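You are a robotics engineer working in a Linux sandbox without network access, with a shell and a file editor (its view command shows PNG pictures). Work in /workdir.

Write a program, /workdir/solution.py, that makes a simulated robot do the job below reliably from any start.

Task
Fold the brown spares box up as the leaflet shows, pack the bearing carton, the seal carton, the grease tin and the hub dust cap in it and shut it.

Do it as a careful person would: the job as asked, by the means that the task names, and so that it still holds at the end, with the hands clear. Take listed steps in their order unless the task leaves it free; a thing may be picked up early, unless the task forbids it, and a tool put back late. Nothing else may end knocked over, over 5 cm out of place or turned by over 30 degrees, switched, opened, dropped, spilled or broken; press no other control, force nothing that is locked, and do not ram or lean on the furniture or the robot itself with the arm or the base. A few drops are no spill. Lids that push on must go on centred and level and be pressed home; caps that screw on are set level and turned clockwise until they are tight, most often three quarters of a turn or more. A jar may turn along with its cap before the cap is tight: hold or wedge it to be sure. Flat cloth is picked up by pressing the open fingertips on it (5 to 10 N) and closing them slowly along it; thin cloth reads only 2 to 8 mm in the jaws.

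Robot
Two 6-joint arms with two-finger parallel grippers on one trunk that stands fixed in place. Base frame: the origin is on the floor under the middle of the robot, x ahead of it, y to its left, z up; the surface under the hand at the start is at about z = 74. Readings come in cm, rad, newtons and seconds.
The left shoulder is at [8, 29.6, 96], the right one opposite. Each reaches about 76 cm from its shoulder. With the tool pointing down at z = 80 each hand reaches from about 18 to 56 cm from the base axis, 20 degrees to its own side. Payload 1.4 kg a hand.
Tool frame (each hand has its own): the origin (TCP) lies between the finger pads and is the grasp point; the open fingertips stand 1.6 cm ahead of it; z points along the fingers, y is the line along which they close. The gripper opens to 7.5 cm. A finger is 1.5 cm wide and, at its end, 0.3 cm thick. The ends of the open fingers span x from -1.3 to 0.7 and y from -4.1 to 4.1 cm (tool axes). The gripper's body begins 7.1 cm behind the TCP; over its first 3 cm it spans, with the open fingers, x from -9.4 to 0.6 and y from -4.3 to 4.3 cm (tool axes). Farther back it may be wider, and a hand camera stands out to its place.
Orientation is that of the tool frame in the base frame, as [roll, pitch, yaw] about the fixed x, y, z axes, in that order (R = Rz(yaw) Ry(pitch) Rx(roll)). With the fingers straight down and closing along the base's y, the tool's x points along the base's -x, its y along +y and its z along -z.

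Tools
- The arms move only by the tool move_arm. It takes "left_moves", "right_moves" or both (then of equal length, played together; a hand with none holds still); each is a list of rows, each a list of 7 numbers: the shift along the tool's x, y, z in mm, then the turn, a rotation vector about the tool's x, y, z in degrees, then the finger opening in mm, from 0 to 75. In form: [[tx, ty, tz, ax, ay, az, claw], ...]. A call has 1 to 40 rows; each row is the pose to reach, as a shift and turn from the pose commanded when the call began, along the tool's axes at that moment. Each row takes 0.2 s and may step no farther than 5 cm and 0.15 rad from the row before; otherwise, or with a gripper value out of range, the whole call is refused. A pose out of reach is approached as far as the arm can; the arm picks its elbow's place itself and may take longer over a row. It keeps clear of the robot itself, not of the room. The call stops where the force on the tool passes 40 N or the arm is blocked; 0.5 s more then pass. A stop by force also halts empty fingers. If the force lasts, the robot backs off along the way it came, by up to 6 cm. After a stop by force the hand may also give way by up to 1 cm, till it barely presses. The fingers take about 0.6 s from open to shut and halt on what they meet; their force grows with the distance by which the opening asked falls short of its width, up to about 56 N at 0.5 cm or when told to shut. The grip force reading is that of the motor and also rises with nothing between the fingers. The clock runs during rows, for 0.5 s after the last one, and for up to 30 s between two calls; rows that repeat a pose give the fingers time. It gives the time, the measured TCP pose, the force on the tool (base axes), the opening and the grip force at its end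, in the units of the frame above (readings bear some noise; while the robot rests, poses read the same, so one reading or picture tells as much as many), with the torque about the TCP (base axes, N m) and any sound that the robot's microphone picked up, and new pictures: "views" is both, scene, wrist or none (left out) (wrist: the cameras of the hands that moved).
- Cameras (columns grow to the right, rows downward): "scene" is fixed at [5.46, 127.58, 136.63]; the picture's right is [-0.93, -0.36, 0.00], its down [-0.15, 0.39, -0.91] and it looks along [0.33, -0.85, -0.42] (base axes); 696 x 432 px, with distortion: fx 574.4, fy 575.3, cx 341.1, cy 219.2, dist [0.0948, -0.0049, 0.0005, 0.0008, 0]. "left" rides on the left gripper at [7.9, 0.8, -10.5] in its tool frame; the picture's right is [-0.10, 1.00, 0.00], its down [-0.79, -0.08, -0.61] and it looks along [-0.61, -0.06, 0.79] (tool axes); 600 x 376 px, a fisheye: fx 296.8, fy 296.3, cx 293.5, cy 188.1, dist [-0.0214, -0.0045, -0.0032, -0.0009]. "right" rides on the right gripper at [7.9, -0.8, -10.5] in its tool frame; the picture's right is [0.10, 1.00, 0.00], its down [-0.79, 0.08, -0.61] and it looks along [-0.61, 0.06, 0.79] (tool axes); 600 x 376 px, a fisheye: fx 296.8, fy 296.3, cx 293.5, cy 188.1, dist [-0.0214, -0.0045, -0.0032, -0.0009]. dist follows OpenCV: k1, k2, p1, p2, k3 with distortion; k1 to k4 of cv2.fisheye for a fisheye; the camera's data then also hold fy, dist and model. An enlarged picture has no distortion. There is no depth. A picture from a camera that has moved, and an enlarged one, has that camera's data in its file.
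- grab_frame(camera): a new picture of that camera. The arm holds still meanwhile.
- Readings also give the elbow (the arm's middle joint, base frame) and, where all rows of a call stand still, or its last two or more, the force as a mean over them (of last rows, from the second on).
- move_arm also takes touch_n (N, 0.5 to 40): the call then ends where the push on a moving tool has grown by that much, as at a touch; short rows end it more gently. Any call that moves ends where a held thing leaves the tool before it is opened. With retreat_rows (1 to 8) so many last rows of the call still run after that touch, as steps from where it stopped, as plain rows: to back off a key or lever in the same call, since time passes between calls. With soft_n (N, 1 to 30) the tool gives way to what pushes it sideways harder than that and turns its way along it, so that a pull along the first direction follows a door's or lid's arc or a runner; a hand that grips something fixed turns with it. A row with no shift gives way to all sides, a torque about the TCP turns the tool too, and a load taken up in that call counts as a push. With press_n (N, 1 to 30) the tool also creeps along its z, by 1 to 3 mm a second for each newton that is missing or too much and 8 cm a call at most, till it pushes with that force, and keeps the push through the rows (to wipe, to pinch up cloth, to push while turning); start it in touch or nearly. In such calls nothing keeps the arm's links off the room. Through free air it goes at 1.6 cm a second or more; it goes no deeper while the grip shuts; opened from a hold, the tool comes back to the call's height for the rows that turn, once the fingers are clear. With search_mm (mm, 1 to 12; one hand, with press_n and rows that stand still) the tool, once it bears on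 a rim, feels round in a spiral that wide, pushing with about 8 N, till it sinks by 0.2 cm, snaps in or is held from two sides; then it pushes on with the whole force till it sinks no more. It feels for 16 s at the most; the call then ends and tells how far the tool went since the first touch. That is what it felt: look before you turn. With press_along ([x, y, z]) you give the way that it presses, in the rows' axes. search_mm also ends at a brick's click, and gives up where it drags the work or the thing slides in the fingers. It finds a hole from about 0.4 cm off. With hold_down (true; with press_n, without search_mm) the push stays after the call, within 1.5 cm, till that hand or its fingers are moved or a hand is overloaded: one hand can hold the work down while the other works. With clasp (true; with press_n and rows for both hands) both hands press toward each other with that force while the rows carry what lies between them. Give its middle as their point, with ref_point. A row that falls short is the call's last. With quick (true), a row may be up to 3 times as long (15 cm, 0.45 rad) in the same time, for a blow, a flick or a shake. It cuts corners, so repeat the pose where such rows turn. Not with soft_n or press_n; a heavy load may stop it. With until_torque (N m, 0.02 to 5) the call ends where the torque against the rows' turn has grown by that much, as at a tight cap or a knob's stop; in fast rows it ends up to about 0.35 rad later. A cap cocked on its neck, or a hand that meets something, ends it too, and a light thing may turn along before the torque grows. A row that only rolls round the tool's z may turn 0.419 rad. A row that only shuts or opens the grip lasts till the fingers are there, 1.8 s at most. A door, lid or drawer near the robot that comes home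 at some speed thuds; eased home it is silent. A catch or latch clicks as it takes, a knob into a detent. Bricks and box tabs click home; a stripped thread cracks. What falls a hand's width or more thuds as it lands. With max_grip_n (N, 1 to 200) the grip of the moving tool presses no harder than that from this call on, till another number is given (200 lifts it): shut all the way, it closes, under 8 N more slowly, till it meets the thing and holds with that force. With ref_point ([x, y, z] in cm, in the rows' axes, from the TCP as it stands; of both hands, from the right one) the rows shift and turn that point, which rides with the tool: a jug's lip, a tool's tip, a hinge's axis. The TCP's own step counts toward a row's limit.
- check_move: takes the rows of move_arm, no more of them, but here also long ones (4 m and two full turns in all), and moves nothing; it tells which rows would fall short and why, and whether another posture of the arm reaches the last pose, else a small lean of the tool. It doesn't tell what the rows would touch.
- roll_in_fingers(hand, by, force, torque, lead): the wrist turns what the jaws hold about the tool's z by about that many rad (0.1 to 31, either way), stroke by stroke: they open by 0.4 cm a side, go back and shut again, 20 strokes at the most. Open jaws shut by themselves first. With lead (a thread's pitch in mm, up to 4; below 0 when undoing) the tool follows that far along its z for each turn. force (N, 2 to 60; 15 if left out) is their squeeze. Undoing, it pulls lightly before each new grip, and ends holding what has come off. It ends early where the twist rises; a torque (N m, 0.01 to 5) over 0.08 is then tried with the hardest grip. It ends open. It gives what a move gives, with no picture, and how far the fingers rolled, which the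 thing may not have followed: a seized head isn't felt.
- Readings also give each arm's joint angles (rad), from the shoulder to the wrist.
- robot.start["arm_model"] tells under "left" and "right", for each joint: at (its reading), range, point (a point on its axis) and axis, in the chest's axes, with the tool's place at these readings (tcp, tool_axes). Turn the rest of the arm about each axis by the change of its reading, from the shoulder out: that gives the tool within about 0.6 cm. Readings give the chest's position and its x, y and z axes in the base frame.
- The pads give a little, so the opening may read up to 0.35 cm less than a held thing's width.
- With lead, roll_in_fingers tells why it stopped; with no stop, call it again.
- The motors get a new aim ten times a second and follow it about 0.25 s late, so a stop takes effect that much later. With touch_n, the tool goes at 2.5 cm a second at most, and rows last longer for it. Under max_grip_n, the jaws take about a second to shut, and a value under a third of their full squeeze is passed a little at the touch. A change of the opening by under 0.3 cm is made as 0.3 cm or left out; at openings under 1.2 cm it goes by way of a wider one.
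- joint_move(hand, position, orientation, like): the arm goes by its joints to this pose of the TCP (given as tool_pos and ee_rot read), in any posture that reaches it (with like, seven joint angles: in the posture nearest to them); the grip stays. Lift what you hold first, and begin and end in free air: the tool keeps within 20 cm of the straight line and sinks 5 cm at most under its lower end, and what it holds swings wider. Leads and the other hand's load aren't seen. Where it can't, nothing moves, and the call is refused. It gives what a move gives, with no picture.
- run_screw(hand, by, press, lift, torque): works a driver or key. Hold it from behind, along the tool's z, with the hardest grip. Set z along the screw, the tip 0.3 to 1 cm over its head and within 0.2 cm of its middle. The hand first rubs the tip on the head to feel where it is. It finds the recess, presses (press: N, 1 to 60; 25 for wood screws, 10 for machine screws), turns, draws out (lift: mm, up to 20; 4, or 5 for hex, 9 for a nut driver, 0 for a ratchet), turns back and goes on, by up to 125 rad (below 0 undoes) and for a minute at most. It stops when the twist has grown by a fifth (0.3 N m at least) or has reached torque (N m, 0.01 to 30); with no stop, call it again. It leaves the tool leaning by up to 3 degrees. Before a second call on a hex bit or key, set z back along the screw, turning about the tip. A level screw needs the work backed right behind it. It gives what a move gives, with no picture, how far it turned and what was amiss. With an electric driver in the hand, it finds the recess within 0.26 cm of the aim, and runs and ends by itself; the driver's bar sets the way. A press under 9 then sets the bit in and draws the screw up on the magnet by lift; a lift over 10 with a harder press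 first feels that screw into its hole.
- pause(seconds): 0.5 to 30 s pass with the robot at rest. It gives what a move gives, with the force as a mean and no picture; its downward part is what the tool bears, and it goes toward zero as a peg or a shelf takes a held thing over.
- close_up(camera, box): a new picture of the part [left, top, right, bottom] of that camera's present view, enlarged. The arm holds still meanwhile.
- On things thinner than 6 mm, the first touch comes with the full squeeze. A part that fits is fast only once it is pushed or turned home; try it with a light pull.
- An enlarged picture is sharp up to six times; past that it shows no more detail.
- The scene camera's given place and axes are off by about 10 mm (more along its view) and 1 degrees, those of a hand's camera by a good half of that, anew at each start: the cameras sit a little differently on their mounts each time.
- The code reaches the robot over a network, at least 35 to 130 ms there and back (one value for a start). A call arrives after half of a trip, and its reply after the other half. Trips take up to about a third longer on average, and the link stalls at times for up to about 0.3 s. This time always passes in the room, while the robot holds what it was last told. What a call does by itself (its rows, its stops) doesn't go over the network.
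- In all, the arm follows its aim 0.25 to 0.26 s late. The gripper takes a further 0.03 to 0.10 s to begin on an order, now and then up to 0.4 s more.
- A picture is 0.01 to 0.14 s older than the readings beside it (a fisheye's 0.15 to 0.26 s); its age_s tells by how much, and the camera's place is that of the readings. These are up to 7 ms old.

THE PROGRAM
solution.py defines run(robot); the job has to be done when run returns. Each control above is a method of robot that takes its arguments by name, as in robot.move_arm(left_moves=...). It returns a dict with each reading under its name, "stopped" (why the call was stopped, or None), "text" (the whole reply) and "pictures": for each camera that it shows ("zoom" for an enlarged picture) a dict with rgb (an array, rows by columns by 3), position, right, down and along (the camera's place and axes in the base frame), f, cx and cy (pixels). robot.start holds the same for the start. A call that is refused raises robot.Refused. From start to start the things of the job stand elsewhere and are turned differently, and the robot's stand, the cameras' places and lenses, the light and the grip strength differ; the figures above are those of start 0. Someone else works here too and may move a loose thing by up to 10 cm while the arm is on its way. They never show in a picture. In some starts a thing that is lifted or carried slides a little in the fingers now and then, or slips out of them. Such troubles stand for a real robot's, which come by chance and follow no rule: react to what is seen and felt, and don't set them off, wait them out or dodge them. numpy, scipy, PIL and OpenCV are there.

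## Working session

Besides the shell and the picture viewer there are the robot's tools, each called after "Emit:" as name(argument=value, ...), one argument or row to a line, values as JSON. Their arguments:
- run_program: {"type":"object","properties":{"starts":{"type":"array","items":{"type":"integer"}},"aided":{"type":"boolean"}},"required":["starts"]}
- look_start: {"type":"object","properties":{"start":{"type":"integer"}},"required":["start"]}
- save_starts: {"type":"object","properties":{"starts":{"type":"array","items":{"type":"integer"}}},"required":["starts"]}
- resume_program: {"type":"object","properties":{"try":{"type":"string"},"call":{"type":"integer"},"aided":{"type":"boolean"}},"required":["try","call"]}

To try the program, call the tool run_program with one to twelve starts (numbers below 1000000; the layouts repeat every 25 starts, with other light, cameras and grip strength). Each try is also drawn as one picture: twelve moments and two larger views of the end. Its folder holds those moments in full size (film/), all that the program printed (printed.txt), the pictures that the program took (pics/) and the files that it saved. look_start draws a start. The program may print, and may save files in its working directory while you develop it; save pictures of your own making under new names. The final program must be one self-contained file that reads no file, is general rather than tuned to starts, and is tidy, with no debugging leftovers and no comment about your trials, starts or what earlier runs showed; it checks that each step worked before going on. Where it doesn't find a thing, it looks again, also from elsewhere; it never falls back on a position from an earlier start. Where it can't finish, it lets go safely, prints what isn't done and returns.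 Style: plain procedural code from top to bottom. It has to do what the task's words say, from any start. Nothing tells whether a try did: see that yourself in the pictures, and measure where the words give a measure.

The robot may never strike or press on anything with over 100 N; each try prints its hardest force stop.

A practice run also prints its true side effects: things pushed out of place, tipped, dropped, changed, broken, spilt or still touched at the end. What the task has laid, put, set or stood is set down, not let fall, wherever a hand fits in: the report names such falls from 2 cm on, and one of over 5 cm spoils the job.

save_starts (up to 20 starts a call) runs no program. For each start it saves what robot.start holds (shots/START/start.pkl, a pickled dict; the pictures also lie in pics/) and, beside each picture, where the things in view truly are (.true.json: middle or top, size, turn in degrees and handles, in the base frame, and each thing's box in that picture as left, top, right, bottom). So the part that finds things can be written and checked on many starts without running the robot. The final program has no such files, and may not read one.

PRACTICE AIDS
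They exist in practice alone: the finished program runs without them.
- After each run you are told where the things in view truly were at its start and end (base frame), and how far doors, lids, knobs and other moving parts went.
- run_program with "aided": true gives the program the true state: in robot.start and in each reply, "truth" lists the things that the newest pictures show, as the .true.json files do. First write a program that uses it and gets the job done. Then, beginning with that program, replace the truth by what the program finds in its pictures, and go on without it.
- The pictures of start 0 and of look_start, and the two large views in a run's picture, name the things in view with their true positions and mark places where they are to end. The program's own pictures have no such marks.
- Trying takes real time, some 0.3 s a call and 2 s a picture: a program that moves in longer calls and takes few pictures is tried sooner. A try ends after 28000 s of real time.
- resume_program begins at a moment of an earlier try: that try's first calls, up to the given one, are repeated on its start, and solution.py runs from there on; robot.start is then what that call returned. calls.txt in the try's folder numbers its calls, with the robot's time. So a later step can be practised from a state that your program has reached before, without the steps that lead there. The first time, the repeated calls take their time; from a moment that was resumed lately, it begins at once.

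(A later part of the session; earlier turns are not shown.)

```bash
cd /workdir && sed -n 1,620p solution.py
```

```text
"""Fold the brown spares box as its leaflet shows, pack the four parts and shut it.

Lengths are in cm. The box frame has its origin on the table under the middle of the floor panel,
y toward the lid and x toward the side wall that is nearer to the robot. It is left-handed when the
lid lies to the robot's left, so that both cases are the same with the hands swapped.
"""
import re
from itertools import product

import cv2
import numpy as np
from scipy.ndimage import gaussian_filter, map_coordinates, median_filter
from scipy.optimize import least_squares
from scipy.spatial import cKDTree
from scipy.spatial.distance import cdist
from scipy.spatial.transform import Rotation

TABLE, BODY_FRONT, BODY_TOP, NEAR_LIMIT, FAR_LIMIT = 74.0, 15.5, 89.5, 26.0, 70.0
HANDS = ("left", "right")
SIDE = {"left": 1, "right": -1}
OTHER = {"left": "right", "right": "left"}
STATE = {}
ARM = {}


class Failed(Exception):
    """A step could not be done."""


# ---------------------------------------------------------------- geometry

def turn(vector):
    return cv2.Rodrigues(np.asarray(vector, float))[0]


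def turn_vector(matrix):
    return Rotation.from_matrix(matrix).as_rotvec()


def about(axis, degrees):
    return turn(unit(axis) * np.radians(degrees))


def unit(vector):
    return np.asarray(vector, float) / np.linalg.norm(vector)


def pose(position, rotation=np.eye(3)):
    matrix = np.eye(4)
    matrix[:3, :3], matrix[:3, 3] = rotation, position
    return matrix


def nudge(six):
    return pose(six[:3], turn(six[3:]))


def inverse(matrix):
    return pose(-matrix[:3, :3].T @ matrix[:3, 3], matrix[:3, :3].T)


def carry(matrix, points):
    return np.asarray(points, float) @ matrix[:3, :3].T + matrix[:3, 3]


def blend(a, b, share):
    return pose(a[:3, 3] + share * (b[:3, 3] - a[:3, 3]),
                a[:3, :3] @ turn(share * turn_vector(a[:3, :3].T @ b[:3, :3])))


def raised(tool, height):
    return pose(height * Z) @ tool


def backed(tool, distance):
    return tool @ pose(-distance * Z)


def gap(a, b):
    """Distance and angle (rad) between two poses."""
    return np.linalg.norm(a[:3, 3] - b[:3, 3]), np.linalg.norm(turn_vector(a[:3, :3].T @ b[:3, :3]))


def on_table(x, y, yaw):
    return pose([x, y, TABLE], about(Z, yaw))


def wrap(degrees):
    return (degrees + 180) % 360 - 180


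X, Y, Z = np.eye(3)
DOWN = np.diag([-1.0, 1.0, -1.0])

# ---------------------------------------------------------------- arm model

JOINT_RANGE = np.array([[-2.58, 3.01], [-1.53, 2.05], [0.45, 3.05], [-1.535, 1.535], [0.04, 3.1], [-2.059, 2.059]])
STIFFNESS = np.array([80.0, 80.0, 80.0, 10.0, 10.0, 10.0])
MOST_TRAIL = 13.8  # the arm counts as blocked when the tool trails its command by 15 cm
# Expected size of each error of an arm: foot (6), joint zeros (6), hand on the wrist (6), play (6), sag (6).
ERROR_SIZE = np.r_[[0.5] * 3, [0.012] * 3, [0.012] * 6, [1.2] * 3, [0.06] * 3, [0.002] * 6,
                   0.0, 0.002, 0.002, 0.012, 0.012, 0.0] + 1e-6
# Balls (x, y, z, radius) that hold the hand behind its fingers, in the tool frame.
HAND_BALLS = np.array([(x, y, -7.8, 1.3) for x in (-0.8, -4.4, -8) for y in (-4, -1.4, 1.4, 4)] +
                      [(-4.4, 0, -10, 3), (-4.4, 0, -13.3, 3), (-4.4, 0, -16.6, 3.8), (1.5, 0, -11, 1.8), (4.8, 0, -11.2, 1.6),
                       (8.3, 0, -11.5, 1.8)])


def joint_lines(hand):
    """A point on each joint's axis, the axis and the joint's reading with the upper arm upright and the tool down."""
    s = SIDE[hand]
    return [((6, 30 * s, 92), -s * Z, 0), ((8, 30 * s, 96), Y, 0), ((8, 30 * s, 122.4), Y, np.pi / 2),
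            ((32.5, 30 * s, 128.4), Y, np.pi / 2), ((32.5, 30 * s, 121), s * X, np.pi / 2), ((32.5, 30 * s, 117.5), s * Z, 0)]


def chain(hand, q):
    """Tool pose and joint axes (point, direction) of the ideal arm."""
    link, axes = np.eye(4), []
    for (point, axis, zero), angle in zip(joint_lines(hand), q):
        axes.append((carry(link, point), link[:3, :3] @ axis))
        rotation = turn(axis * (angle - zero))
        link = link @ pose(point - rotation @ point, rotation)
    return link @ pose([28.1, 30 * SIDE[hand], 104.37], DOWN), axes


def joint_angles(hand, tool):
    """Joint angles of the ideal arm for a tool pose; the elbow is stretched where it is too far."""
    s = SIDE[hand]
    wrist = carry(tool, [-4.4, 0, -16.63]) - [6, 30 * s, 96]
    heading = np.arctan2(wrist[1], wrist[0])
    back = turn(-heading * Z)
    wrist, x, z = back @ wrist, back @ tool[:3, 0], back @ tool[:3, 2]
    link = unit([z[0], 0, z[2]])
    reach = wrist - 7.4 * link - 2 * X
    upper, fore = 26.4, np.hypot(24.5, 6)
    bend = np.arccos(np.clip((reach[0] ** 2 + reach[2] ** 2 - upper ** 2 - fore ** 2) / (2 * upper * fore), -1, 1))
    q2 = np.arctan2(reach[0], reach[2]) - np.arctan2(fore * np.sin(bend), upper + fore * np.cos(bend))
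    q3 = bend + np.arctan2(6, 24.5)
    q4 = np.arctan2(link[0], link[2]) % (2 * np.pi) - q2 - q3
    x0 = np.array([link[2], 0, -link[0]])
    return np.array([-s * heading, q2, q3, q4, np.pi / 2 + s * np.arcsin(z[1]),
                     -s * np.arctan2(x @ np.cross(z, x0), x @ x0)])


def slack(q):
    """How far the joints are from their ends (rad)."""
    return min(np.min(q - JOINT_RANGE[:, 0]), np.min(JOINT_RANGE[:, 1] - q))


def bearing(hand, point):
    return np.degrees(np.arctan2(point[1] - 30 * SIDE[hand], point[0] - 6))


def span(hand, point):
    return np.hypot(point[0] - 6, point[1] - 30 * SIDE[hand])


def gravity_load(tool, axes):
    wrist = carry(tool, [-4.4, 0, -16.63])
    masses = [((axes[1][0] + axes[2][0]) / 2, 1.4, 2), ((axes[2][0] + axes[3][0]) / 2, 1.0, 3),
              ((axes[3][0] + wrist) / 2, 0.45, 4), (wrist + 5 * tool[:3, 2], 1.0, 6)]
    return np.array([sum(0.0981 * mass * ((at[0] - point[0]) * axis[1] - (at[1] - point[1]) * axis[0])
                         for at, mass, link in masses if link > j) for j, (point, axis) in enumerate(axes)])


def leverage(hand, q, point):
    """Joint torques (N m) for each newton along the base axes at a point of the tool."""
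    tool, axes = chain(hand, q)
    return np.array([np.cross(axis, carry(tool, point) - at) for at, axis in axes]) / 100


def give(hand, q, point, push):
    """How far the joints (rad) and the tool (cm) give way when a point of the tool pushes with a force."""
    bend = leverage(hand, q, point) @ push / STIFFNESS
    return bend, gap(chain(hand, q)[0], chain(hand, q + bend)[0])[0]


def true_tool(hand, q, lean, errors=None):
    """Where the tool really is at joint readings q, the joints having last moved the way of lean."""
    e = ARM[hand]["errors"] if errors is None else errors
    foot, wrist = pose([6, 30 * SIDE[hand], 92]), pose([-4.4, 0, -12])
    bent = q + e[6:12] + (e[18:24] - 0.002) * lean + e[24:30] * gravity_load(*chain(hand, q))
    return foot @ nudge(e[:6]) @ inverse(foot) @ chain(hand, bent)[0] @ wrist @ nudge(e[12:18]) @ inverse(wrist)


def solve(hand, target):
    """Joint readings at which the real tool is at the target."""
    ideal = target @ ARM[hand]["warp"]
    for _ in range(3):
        q = joint_angles(hand, ideal)
        ARM[hand]["warp"] = inverse(true_tool(hand, q, 0)) @ chain(hand, q)[0]
        ideal = target @ ARM[hand]["warp"]
    return joint_angles(hand, ideal)


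def read_tool(hand):
    reading = STATE["reading"]
    return pose(reading[hand + "_tool_pos"], Rotation.from_euler("xyz", reading[hand + "_ee_rot"]).as_matrix())


def read_joints(hand):
    return joint_angles(hand, read_tool(hand))


def read_lean(hand):
    return np.tanh((joint_angles(hand, ARM[hand]["command"]) - read_joints(hand)) / 0.006)


def tool_now(hand):
    return true_tool(hand, read_joints(hand), read_lean(hand))


def opening(hand):
    return STATE["reading"][hand + "_opening"]


# ---------------------------------------------------------------- motion

def call(name, **arguments):
    try:
        reply = getattr(STATE["robot"], name)(**arguments)
    except STATE["robot"].Refused as refusal:
        raise Failed(f"{name} was refused: {refusal}")
    if "time_s" in reply:
        STATE["reading"] = reply
    STATE["clicks"] += sum(line.count("click") for line in re.findall(r"heard:.*", reply["text"]))
    return reply


def start_arms(robot):
    STATE.update(robot=robot, reading=robot.start, clicks=0)
    for hand in HANDS:
        ARM[hand] = dict(errors=np.zeros(30), warp=np.eye(4), command=read_tool(hand), aim=read_tool(hand),
                         q=read_joints(hand), lean=np.zeros(6), grip=10 * min(opening(hand), 7.5),
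                         push=np.zeros(3), touch=1.6 * Z, load=np.zeros((0, 4)),
                         friction=np.array([0.005, 0.016, 0.012, 0.011, 0.009, 0.009]), lost=False, stops=0)


def play(tracks, may_stop=False, **options):
    """Run joint tracks {hand: [(q, grip, push), ...]}, one row per entry, leading each joint by its friction and load."""
    length = max(len(track) for track in tracks.values())
    rows = {}
    for hand, track in tracks.items():
        arm, rows[hand] = ARM[hand], []
        for q, grip, push in track + track[-1:] * (length - len(track)):
            arm["lean"] = np.clip(arm["lean"] + (q - arm["q"]) / 0.002, -1, 1)
            arm["q"], arm["grip"], arm["push"] = q, grip, push
            led = q + (arm["friction"] + 0.002 - arm["errors"][18:24]) * arm["lean"]
            if push.any():
                bend, trail = give(hand, q, arm["touch"], push)
                led = led + bend * min(1, MOST_TRAIL / trail)
            rows[hand].append((chain(hand, np.clip(led, *JOINT_RANGE.T))[0], grip))
        arm["row"] = rows[hand][-1]
    done = 0
    while done < length:
        for hand in HANDS:  # a stop also ends the push of the hand that holds the work down
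            if hand not in rows and ARM[hand]["push"].any() and gap(ARM[hand]["command"], ARM[hand]["row"][0])[0] > 0.1:
                rows[hand] = [ARM[hand]["row"]] * length
        steps, reached, at = {hand: [] for hand in rows}, [], {hand: ARM[hand]["command"] for hand in rows}
        for i in range(done, length):
            parts = int(max(max(np.divide(gap(at[hand], rows[hand][i][0]), (4.8, 0.145))) for hand in rows)) + 1
            reached += [i] * (parts - 1) + [i + 1]
            for hand in rows:
                goal, grip = rows[hand][i]
                steps[hand] += [(blend(at[hand], goal, (k + 1) / parts), grip) for k in range(parts)]
                at[hand] = goal
        moves = {}
        for hand in steps:
            shifts = [(inverse(ARM[hand]["command"]) @ goal, grip) for goal, grip in steps[hand][:40]]
            moves[hand + "_moves"] = [[*map(float, 10 * shift[:3, 3]), *map(float, np.degrees(turn_vector(shift[:3, :3]))),
                                       float(grip)] for shift, grip in shifts]
            ARM[hand]["command"] = steps[hand][:40][-1][0]
        reply = call("move_arm", views="none", **moves, **options)
        done, stop = reached[:40][-1], reply["stopped"] or ""
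        if stop or "out of reach" in reply["text"]:
            for hand in HANDS if stop else steps:
                ARM[hand].update(command=read_tool(hand), lost=True)
            row = re.search(r"row (\d+)", stop)
            if "held thing left" in stop and row:
                done = reached[min(int(row[1]), len(reached)) - 1]
                continue
            for hand in tracks:
                ARM[hand]["stops"] += np.linalg.norm(ARM[hand]["push"]) > 20 and "force" in stop
                ARM[hand].update(aim=tool_now(hand), q=read_joints(hand), push=np.zeros(3))
            if may_stop:
                return
            raise Failed("a move was cut short: " + (stop or "out of reach"))


def find_command(hand):
    """After a stop the commanded pose is known only roughly: set it anew, in free air."""
    if ARM[hand]["lost"]:
        command = ARM[hand]["command"]
        call("joint_move", hand=hand, position=command[:3, 3].tolist(),
             orientation=Rotation.from_matrix(command[:3, :3]).as_euler("xyz").tolist())
        ARM[hand]["lost"] = False


def go(paths, speed=8.0, rest=0, **options):
    """Follow straight lines through {hand: [pose or (pose, grip, push), ...]} at speed cm/s, the hands in step."""
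    tracks = {hand: [] for hand in paths}
    now = {hand: (ARM[hand]["aim"], ARM[hand]["grip"], ARM[hand]["push"]) for hand in paths}
    for i in range(max(map(len, paths.values()))):
        goals = {}
        for hand, path in paths.items():
            goal = path[min(i, len(path) - 1)]
            goal = goal if isinstance(goal, tuple) else (goal,)
            goals[hand] = goal + now[hand][len(goal):]
        lengths = [max(*np.multiply(gap(now[hand][0], goal), (1, 14)), abs(grip - now[hand][1]) / 20,
                       np.linalg.norm(push - now[hand][2]) / 8) for hand, (goal, grip, push) in goals.items()]
        count = max(1, int(np.ceil(max(lengths) / (0.2 * speed) - 1e-6)))
        for hand, (goal, grip, push) in goals.items():
            for share in np.arange(1, count + 1) / count:
                q = solve(hand, blend(now[hand][0], goal, share))
                if slack(q) < -0.12:
                    raise Failed(f"the {hand} hand is at the end of its reach")
                tracks[hand].append((q, now[hand][1] + share * (grip - now[hand][1]), now[hand][2] + share * (push - now[hand][2])))
        now = goals
    for hand in paths:
        ARM[hand]["aim"] = now[hand][0]
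    play({hand: track + track[-1:] * rest for hand, track in tracks.items()}, **options)


def finger_balls(width):
    """Balls (x, y, z, radius) that hold the fingers at an opening, in the tool frame."""
    one = np.array([(0, 0.3, 0.9, 0.8), (-0.3, 0.5, -1.2, 1), (-2.3, 0.4, -0.9, 0.8), (-0.5, 0.9, -3.5, 1.3),
                    (-4.4, 0.5, -2.9, 1.1), (-0.8, 1.1, -5.7, 1.5), (-4.4, 1.1, -5.5, 1.6), (-8, 1, -5.2, 1.5)])
    one[:, 1] += width / 2
    return np.vstack([one, one * [1, -1, 1, 1]])


def arm_balls(hand, track, width):
    """Centres (for each row of joint angles) and radii of balls that hold the arm and what it carries."""
    track = np.atleast_2d(track)
    link, links = np.eye(4), []
    for (point, axis, zero), angles in zip(joint_lines(hand), track.T):
        step = np.tile(np.eye(4), (len(track), 1, 1))
        step[:, :3, :3] = Rotation.from_rotvec(np.outer(angles - zero, axis)).as_matrix()
        step[:, :3, 3] = point - step[:, :3, :3] @ point
        link = link @ step
        links.append(link)
    s = SIDE[hand]
    hand_balls = np.vstack([finger_balls(width), HAND_BALLS, ARM[hand]["load"]])
    tool = pose([28.1, 30 * s, 104.37], DOWN) @ inverse(ARM[hand]["warp"])
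    parts = [(1, [(8, 30 * s, z, 4.8) for z in (109, 116, 122.4)]),
             (2, [(8 + 24.5 * share, 30 * s, 122.4 + 6 * share, 4) for share in np.linspace(0.2, 1, 6)]),
             (3, [(32.5, 30 * s, 124.5, 3.4), (35.5, 30 * s, 121, 4), (38.5, 30 * s, 121, 4)]),
             (5, np.c_[carry(tool, hand_balls[:, :3]), hand_balls[:, 3]])]
    centres = [np.einsum("nij,mj->nmi", links[i][:, :3], np.c_[np.array(balls)[:, :3], np.ones(len(balls))]) for i, balls in parts]
    return np.concatenate(centres, 1), np.concatenate([np.array(balls)[:, 3] for _, balls in parts])


def from_body(points):
    """How far points are from the robot's body."""
    return np.hypot(np.maximum(points[..., 0] - BODY_FRONT, 0), np.maximum(points[..., 2] - BODY_TOP, 0))


def clearance(hand, track, width, things):
    """For each row of joint angles: the least distance to the things, the table, the robot's body and the other arm."""
    centres, radii = arm_balls(hand, track, width)
    others, other_radii = arm_balls(OTHER[hand], ARM[OTHER[hand]]["q"], ARM[OTHER[hand]]["grip"] / 10)
    arms = cdist(centres.reshape(-1, 3), others[0]) - other_radii
    body = from_body(centres)
    near = [things.query(centres, distance_upper_bound=9)[0] - 0.3, centres[..., 2] - TABLE + 1, body - 1,
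            FAR_LIMIT - centres[..., 0], arms.min(1).reshape(body.shape) - 1.5]
    return np.min(np.min(near, 0) - radii, 1)


def joint_track(stops, step):
    stops = np.array(stops)
    return np.vstack([np.linspace(a, b, int(np.abs(b - a).max() / step) + 1, endpoint=False)
                      for a, b in zip(stops, stops[1:])] + [stops[-1]])


def route(hand, goal, width):
    """Joint angles to pass on the way to a pose, the shortest found that keeps clear of everything."""
    things, random = cKDTree(obstacles()), np.random.default_rng(0)
    begin, end = ARM[hand]["q"], solve(hand, goal)
    if slack(end) < -0.02:
        raise Failed(f"a pose is out of the {hand} hand's reach")
    width = max(width, ARM[hand]["grip"] / 10)
    first, last = clearance(hand, [begin, end], width, things)

    def above(q, height):
        return joint_angles(hand, raised(chain(hand, q)[0], height))

    def spare(stops):
        track = joint_track(stops, 0.04)
        travel = 0.04 * np.arange(len(track))
        wanted = np.minimum(2.0, np.minimum(first + 5 * travel, last + 5 * travel[::-1]) - 0.3)
        return np.min(clearance(hand, track, width, things) - wanted)

    ways = [[begin, end]]
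    for up, down in product((0, 5, 12, 20), repeat=2):
        ways.append([begin, above(begin, up), above(end, down), end])
    for _ in range(400):
        up, down = random.choice((0, 5, 12), 2)
        middle = begin + random.uniform(0.2, 0.8) * (end - begin) + random.normal(0, (0.4, 0.3, 0.3, 0.4, 0.4, 0.6))
        ways.append([begin, above(begin, up), middle, above(end, down), end])
    ways = [way for way in ways if all(slack(q) > min(0.03, slack(begin), slack(end)) - 0.01 for q in way)]
    ways.sort(key=lambda way: np.linalg.norm(np.diff(way, axis=0) * (3, 3, 2, 1, 1, 0.5), axis=1).sum())
    best = (-99, None)
    for way in ways:
        best = max(best, (spare(way), way), key=lambda entry: entry[0])
        if best[0] >= 0:
            break
    if best[0] < -1.7:
        raise Failed(f"the {hand} arm found no free way")
    return best[1]


def swing(hand, goal, grip=None, rest=1):
    """Move freely to a pose, by the joints and round everything in the way."""
    find_command(hand)
    grip = ARM[hand]["grip"] if grip is None else grip
    track = joint_track(route(hand, goal, grip / 10), 0.09)
    ends = [track[-1] + share * (track[-2] - track[-1]) for share in (0.4, 0.1)] + [track[-1]] * (1 + rest)
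    ARM[hand]["aim"] = goal
    play({hand: [(q, grip, np.zeros(3)) for q in [*track[1:-1], *ends]]})
    if max(np.divide(gap(read_tool(hand), ARM[hand]["command"]), (3.5, 0.12))) > 1:
        ARM[hand]["lost"] = True
        find_command(hand)


def hand_pose(hand, tip, lean_out=0.0, lean_side=0.0, roll=0.0):
    """Fingertips at a point, turned in degrees from pointing down with the camera toward the shoulder."""
    rotation = about(Z, bearing(hand, tip)) @ about(Y, -lean_out) @ about(X, lean_side) @ about(Z, roll) @ DOWN
    return backed(pose(tip, rotation), 1.6)


def rest_pose(hand):
    return hand_pose(hand, [28, 38 * SIDE[hand], 98])


def to_rest(hand):
    if gap(ARM[hand]["aim"], rest_pose(hand))[0] > 2:
        swing(hand, rest_pose(hand), rest=0)


def back_off():
    """Stop pressing, loosen the grips and lift the hands clear of the work."""
    for hand in HANDS:
        ARM[hand].update(touch=1.6 * Z, load=np.zeros((0, 4)))
        tool = tool_now(hand)
        if tool[2, 3] < TABLE + 22:
            grip = min(10 * opening(hand) + 15, 75)
            for path in ([(tool, grip, 0 * Z), tool, backed(tool, 4)], [raised(backed(tool, 4), 5)]):
                try:
                    go({hand: path}, speed=6)
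                except Failed as failure:
                    print(failure)


# ---------------------------------------------------------------- the box as hinged panels

def box_panels():
    """Each panel's parent, the middle of its crease, the way out from the crease, its length and its corners, all flat."""
    def both(half):
        return half + [(-x, y) for x, y in half[::-1]]

    rows = [("floor", None, (0, 0), Y, both([(8.65, -9.15), (8.65, 9.15)])),
            ("front wall", "floor", (0, -9.15), -Y, both([(8.8, -14.47), (8.8, -9.15)])),
            ("wall top", "front wall", (0, -14.47), -Y, both([(8.36, -15.13), (8.8, -14.47)])),
            ("inner wall", "wall top", (0, -15.13), -Y, both([(3.0, -20.24), (3.2, -20.54), (6.33, -20.54), (6.53, -20.24),
                                                              (8.09, -20.24), (8.36, -15.13)])),
            ("back wall", "floor", (0, 9.15), Y, both([(8.63, 9.15), (8.63, 14.46)])),
            ("lid", "back wall", (0, 14.46), Y, both([(8.24, 14.46), (8.24, 31.75)])),
            ("lid flap", "lid", (0, 31.75), Y, both([(7.77, 31.75), (6.57, 36.3)]))]
    for side, s in (("near", 1), ("far", -1)):
        ear = [(9, 8.82), (13.77, 8.82), (13.77, 12.83), (12.77, 14.8), (9, 14.8)]
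        wing = [(8.17, 15.14), (9, 15.34), (10, 15.93), (10.9, 16.97), (12.7, 20.13), (12.7, 29.43), (8.17, 31.02)]
        for name, parent, crease, out, corners in [
                ("side", "floor", (8.65, 0), X, [(8.65, -8.82), (13.95, -8.82), (13.95, 8.82), (8.65, 8.82)]),
                ("front ear", side + " side", (11.4, -8.82), -Y, [(x, -y) for x, y in ear[::-1]]),
                ("back ear", side + " side", (11.4, 8.82), Y, ear), ("lid wing", "lid", (8.17, 24.8), X, wing)]:
            rows.append((f"{side} {name}", parent, (s * crease[0], crease[1]), out * [s, 1, 1],
                         [(s * x, y) for x, y in corners[::s]]))
    panels = {}
    for name, parent, crease, out, corners in rows:
        crease, corners = np.r_[crease, 0.15], np.c_[corners, np.full(len(corners), 0.15)]
        length = 5.11 if name == "inner wall" else np.max((corners - crease) @ out)
        outline = corners[:, :2].astype(np.float32)
        grid = product(*(np.arange(low, high, 1.2) for low, high in zip(outline.min(0), outline.max(0))))
        dots = [(x, y, 0.15) for x, y in grid if cv2.pointPolygonTest(outline, (float(x), float(y)), False) > 0]
        for a, b in zip(corners, np.roll(corners, 1, 0)):
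            dots += list(np.linspace(a, b, int(np.linalg.norm(b - a)) + 1, endpoint=False))
        panels[name] = dict(parent=parent, crease=crease, out=out, axis=np.cross(out, Z), length=length, corners=corners,
                            dots=np.array(dots), slab=np.vstack([corners - 0.15 * Z, corners + 0.15 * Z]))
    return panels


PANELS = box_panels()
BOX = {}
PARTS = {"bearing carton": dict(width=5.4, height=2.0, square=True), "seal carton": dict(width=5.6, height=1.8, square=True),
         "grease tin": dict(width=5.0, height=2.1, square=False), "hub dust cap": dict(width=5.0, height=2.2, square=False)}


def box_frame(place=None):
    return on_table(*(BOX["place"] if place is None else place)) @ np.diag([BOX["mirror"], 1, 1, 1])


def from_box(way):
    return box_frame()[:3, :3] @ way


def panel_frames(angles):
    """What carries each panel from its flat place to its folded place, in the box frame."""
    frames = {None: np.eye(4)}
    for name, panel in PANELS.items():
        rotation = turn(panel["axis"] * np.radians(angles[name]))
        frames[name] = frames[panel["parent"]] @ pose(panel["crease"] - rotation @ panel["crease"], rotation)
    return frames


def part_corners(name, place):
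    part = PARTS[name]
    turns = np.radians(np.arange(45, 360, 90) if part["square"] else np.arange(0, 360, 15))
    rim = part["width"] / (2 ** 0.5 if part["square"] else 2) * np.c_[np.cos(turns), np.sin(turns), 0 * turns]
    return carry(on_table(*place), np.vstack([rim, rim + part["height"] * Z]))


def obstacles(but=None):
    """Points on everything that stands on the table, in the base frame."""
    points = [[(200, 0, 0)]]
    if "place" in BOX:
        frames = panel_frames(BOX["angles"])
        points += [carry(box_frame() @ frames[name], panel["dots"]) for name, panel in PANELS.items()]
    for name, part in PARTS.items():
        if "place" in part and name not in (but, STATE.get("taking")):
            top = np.split(part_corners(name, part["place"]), 2)[1]
            points += [np.linspace(top, np.roll(top, shift, 0), 6).reshape(-1, 3) for shift in (1, len(top) // 2)]
    return np.vstack(points)


# ---------------------------------------------------------------- cameras

def camera_pose(picture):
    u, _, v = np.linalg.svd(np.array([picture["right"], picture["down"], picture["along"]], float).T)
    return pose(picture["position"], u @ v)


def project(picture, camera, points):
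    local = (np.asarray(points, float) - camera[:3, 3]) @ camera[:3, :3]
    k = picture.get("dist")
    if picture.get("model") == "fisheye":
        radius = np.hypot(local[..., 0], local[..., 1]) + 1e-9
        angle = np.arctan2(radius, local[..., 2])
        a = np.minimum(angle, 1.1) ** 2
        x, y = (local[..., i] * angle * (1 + a * (k[0] + a * (k[1] + a * (k[2] + a * k[3])))) / radius for i in (0, 1))
    else:
        x, y = (local[..., i] / np.maximum(local[..., 2], 1e-3) for i in (0, 1))
        if k is not None and len(k):
            a = np.minimum(x * x + y * y, 2)
            gain = 1 + a * (k[0] + a * (k[1] + a * k[4]))
            x, y = x * gain + 2 * k[2] * x * y + k[3] * (a + 2 * x * x), y * gain + k[2] * (a + 2 * y * y) + 2 * k[3] * x * y
    return np.stack([picture["f"] * x + picture["cx"], picture.get("fy", picture["f"]) * y + picture["cy"]], -1)


def camera_now(hand):
    return tool_now(hand) @ ARM[hand]["mount"]


def snap(hand):
    """A new picture from a hand's camera, rid of its colour cast, with the camera's best known pose."""
    picture = call("grab_frame", camera=hand)["pictures"][hand]
    return dict(picture, rgb=np.clip(picture["rgb"] * ARM[hand]["gains"], 0, 255).astype(np.uint8), camera=camera_now(hand))


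def enlarge(hand, points):
    """An enlarged picture of the part of a camera's view that holds the points."""
    whole = STATE["robot"].start["pictures"][hand]
    height, width = whole["rgb"].shape[:2]
    pixels = project(whole, camera_now(hand), points)
    low = np.clip(pixels.min(0), 0, [width - 40, height - 40])
    high = np.clip(pixels.max(0), low + 40, [width, height])
    picture = call("close_up", camera=hand, box=[*map(int, low), *map(int, high)])["pictures"]["zoom"]
    return dict(picture, camera=camera_now(hand))


def top_view(picture, xs, ys, z):
    """The picture as laid on the level plane at height z, indexed by x and y; black where it doesn't reach."""
    grid = np.stack([*np.meshgrid(xs, ys, indexing="ij"), np.full((len(xs), len(ys)), z)], -1)
    pixels = project(picture, picture["camera"], grid).astype(np.float32)
    return cv2.remap(picture["rgb"], pixels[..., 0], pixels[..., 1], cv2.INTER_LINEAR)


def card_and_table(rgb):
    r, g, b = np.moveaxis(rgb.astype(np.float32), -1, 0)
    card = (r > 1.18 * b) & (g > 1.06 * b) & (r > 1.04 * g) & (r < 1.6 * g) & (r > 50)
    return card, (b > 1.12 * r) & (b > 40)


# ---------------------------------------------------------------- the flat blank and the calibration of the arms

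HALF_OUTLINE = np.array([
    (0, -20.24), (3.0, -20.24), (3.2, -20.54), (6.33, -20.54), (6.53, -20.24), (8.09, -20.24), (8.36, -15.13),
    (8.8, -14.6), (9, -14.8), (12.77, -14.8), (13.77, -12.83), (13.77, -8.82), (13.95, -8.82), (13.95, 8.82),
    (13.77, 8.82), (13.77, 12.83), (12.77, 14.8), (9, 14.8), (9, 15.34), (10, 15.93), (10.9, 16.97), (12.7, 20.13),
    (12.7, 29.43), (8.25, 31.02), (8.24, 31.75), (7.77, 31.75), (6.57, 36.3), (0, 36.3)])
OUTLINE = np.vstack([HALF_OUTLINE, HALF_OUTLINE[::-1] * [-1, 1]])
CARD_COLOUR = np.array([1.2, 1.0, 0.75])


def outline_samples():
    points, normals = [], []
    for a, b in zip(OUTLINE, OUTLINE[1:]):
        for distance in np.arange(0.4, np.linalg.norm(b - a) - 0.3, 0.5):
            along = unit(b - a)
            x, y = a + distance * along
            if not (8.9 < abs(x) < 10.5 and 14 < y < 17):
                points.append([x, y, 0.3])
                normals.append([along[1], -along[0], 0])
    return np.array(points), np.array(normals)


def outline_edges(picture, camera, reach):
    """Where the card meets the table, within reach pixels of the outline; camera is in the box frame."""
    warmth = gaussian_filter(picture["rgb"][..., 0].astype(np.float32) - picture["rgb"][..., 2], 0.7)
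    points, normals = outline_samples()
    points[np.sum((camera[:3, 3] - points) * normals, 1) > 0, 2] = 0.17
```

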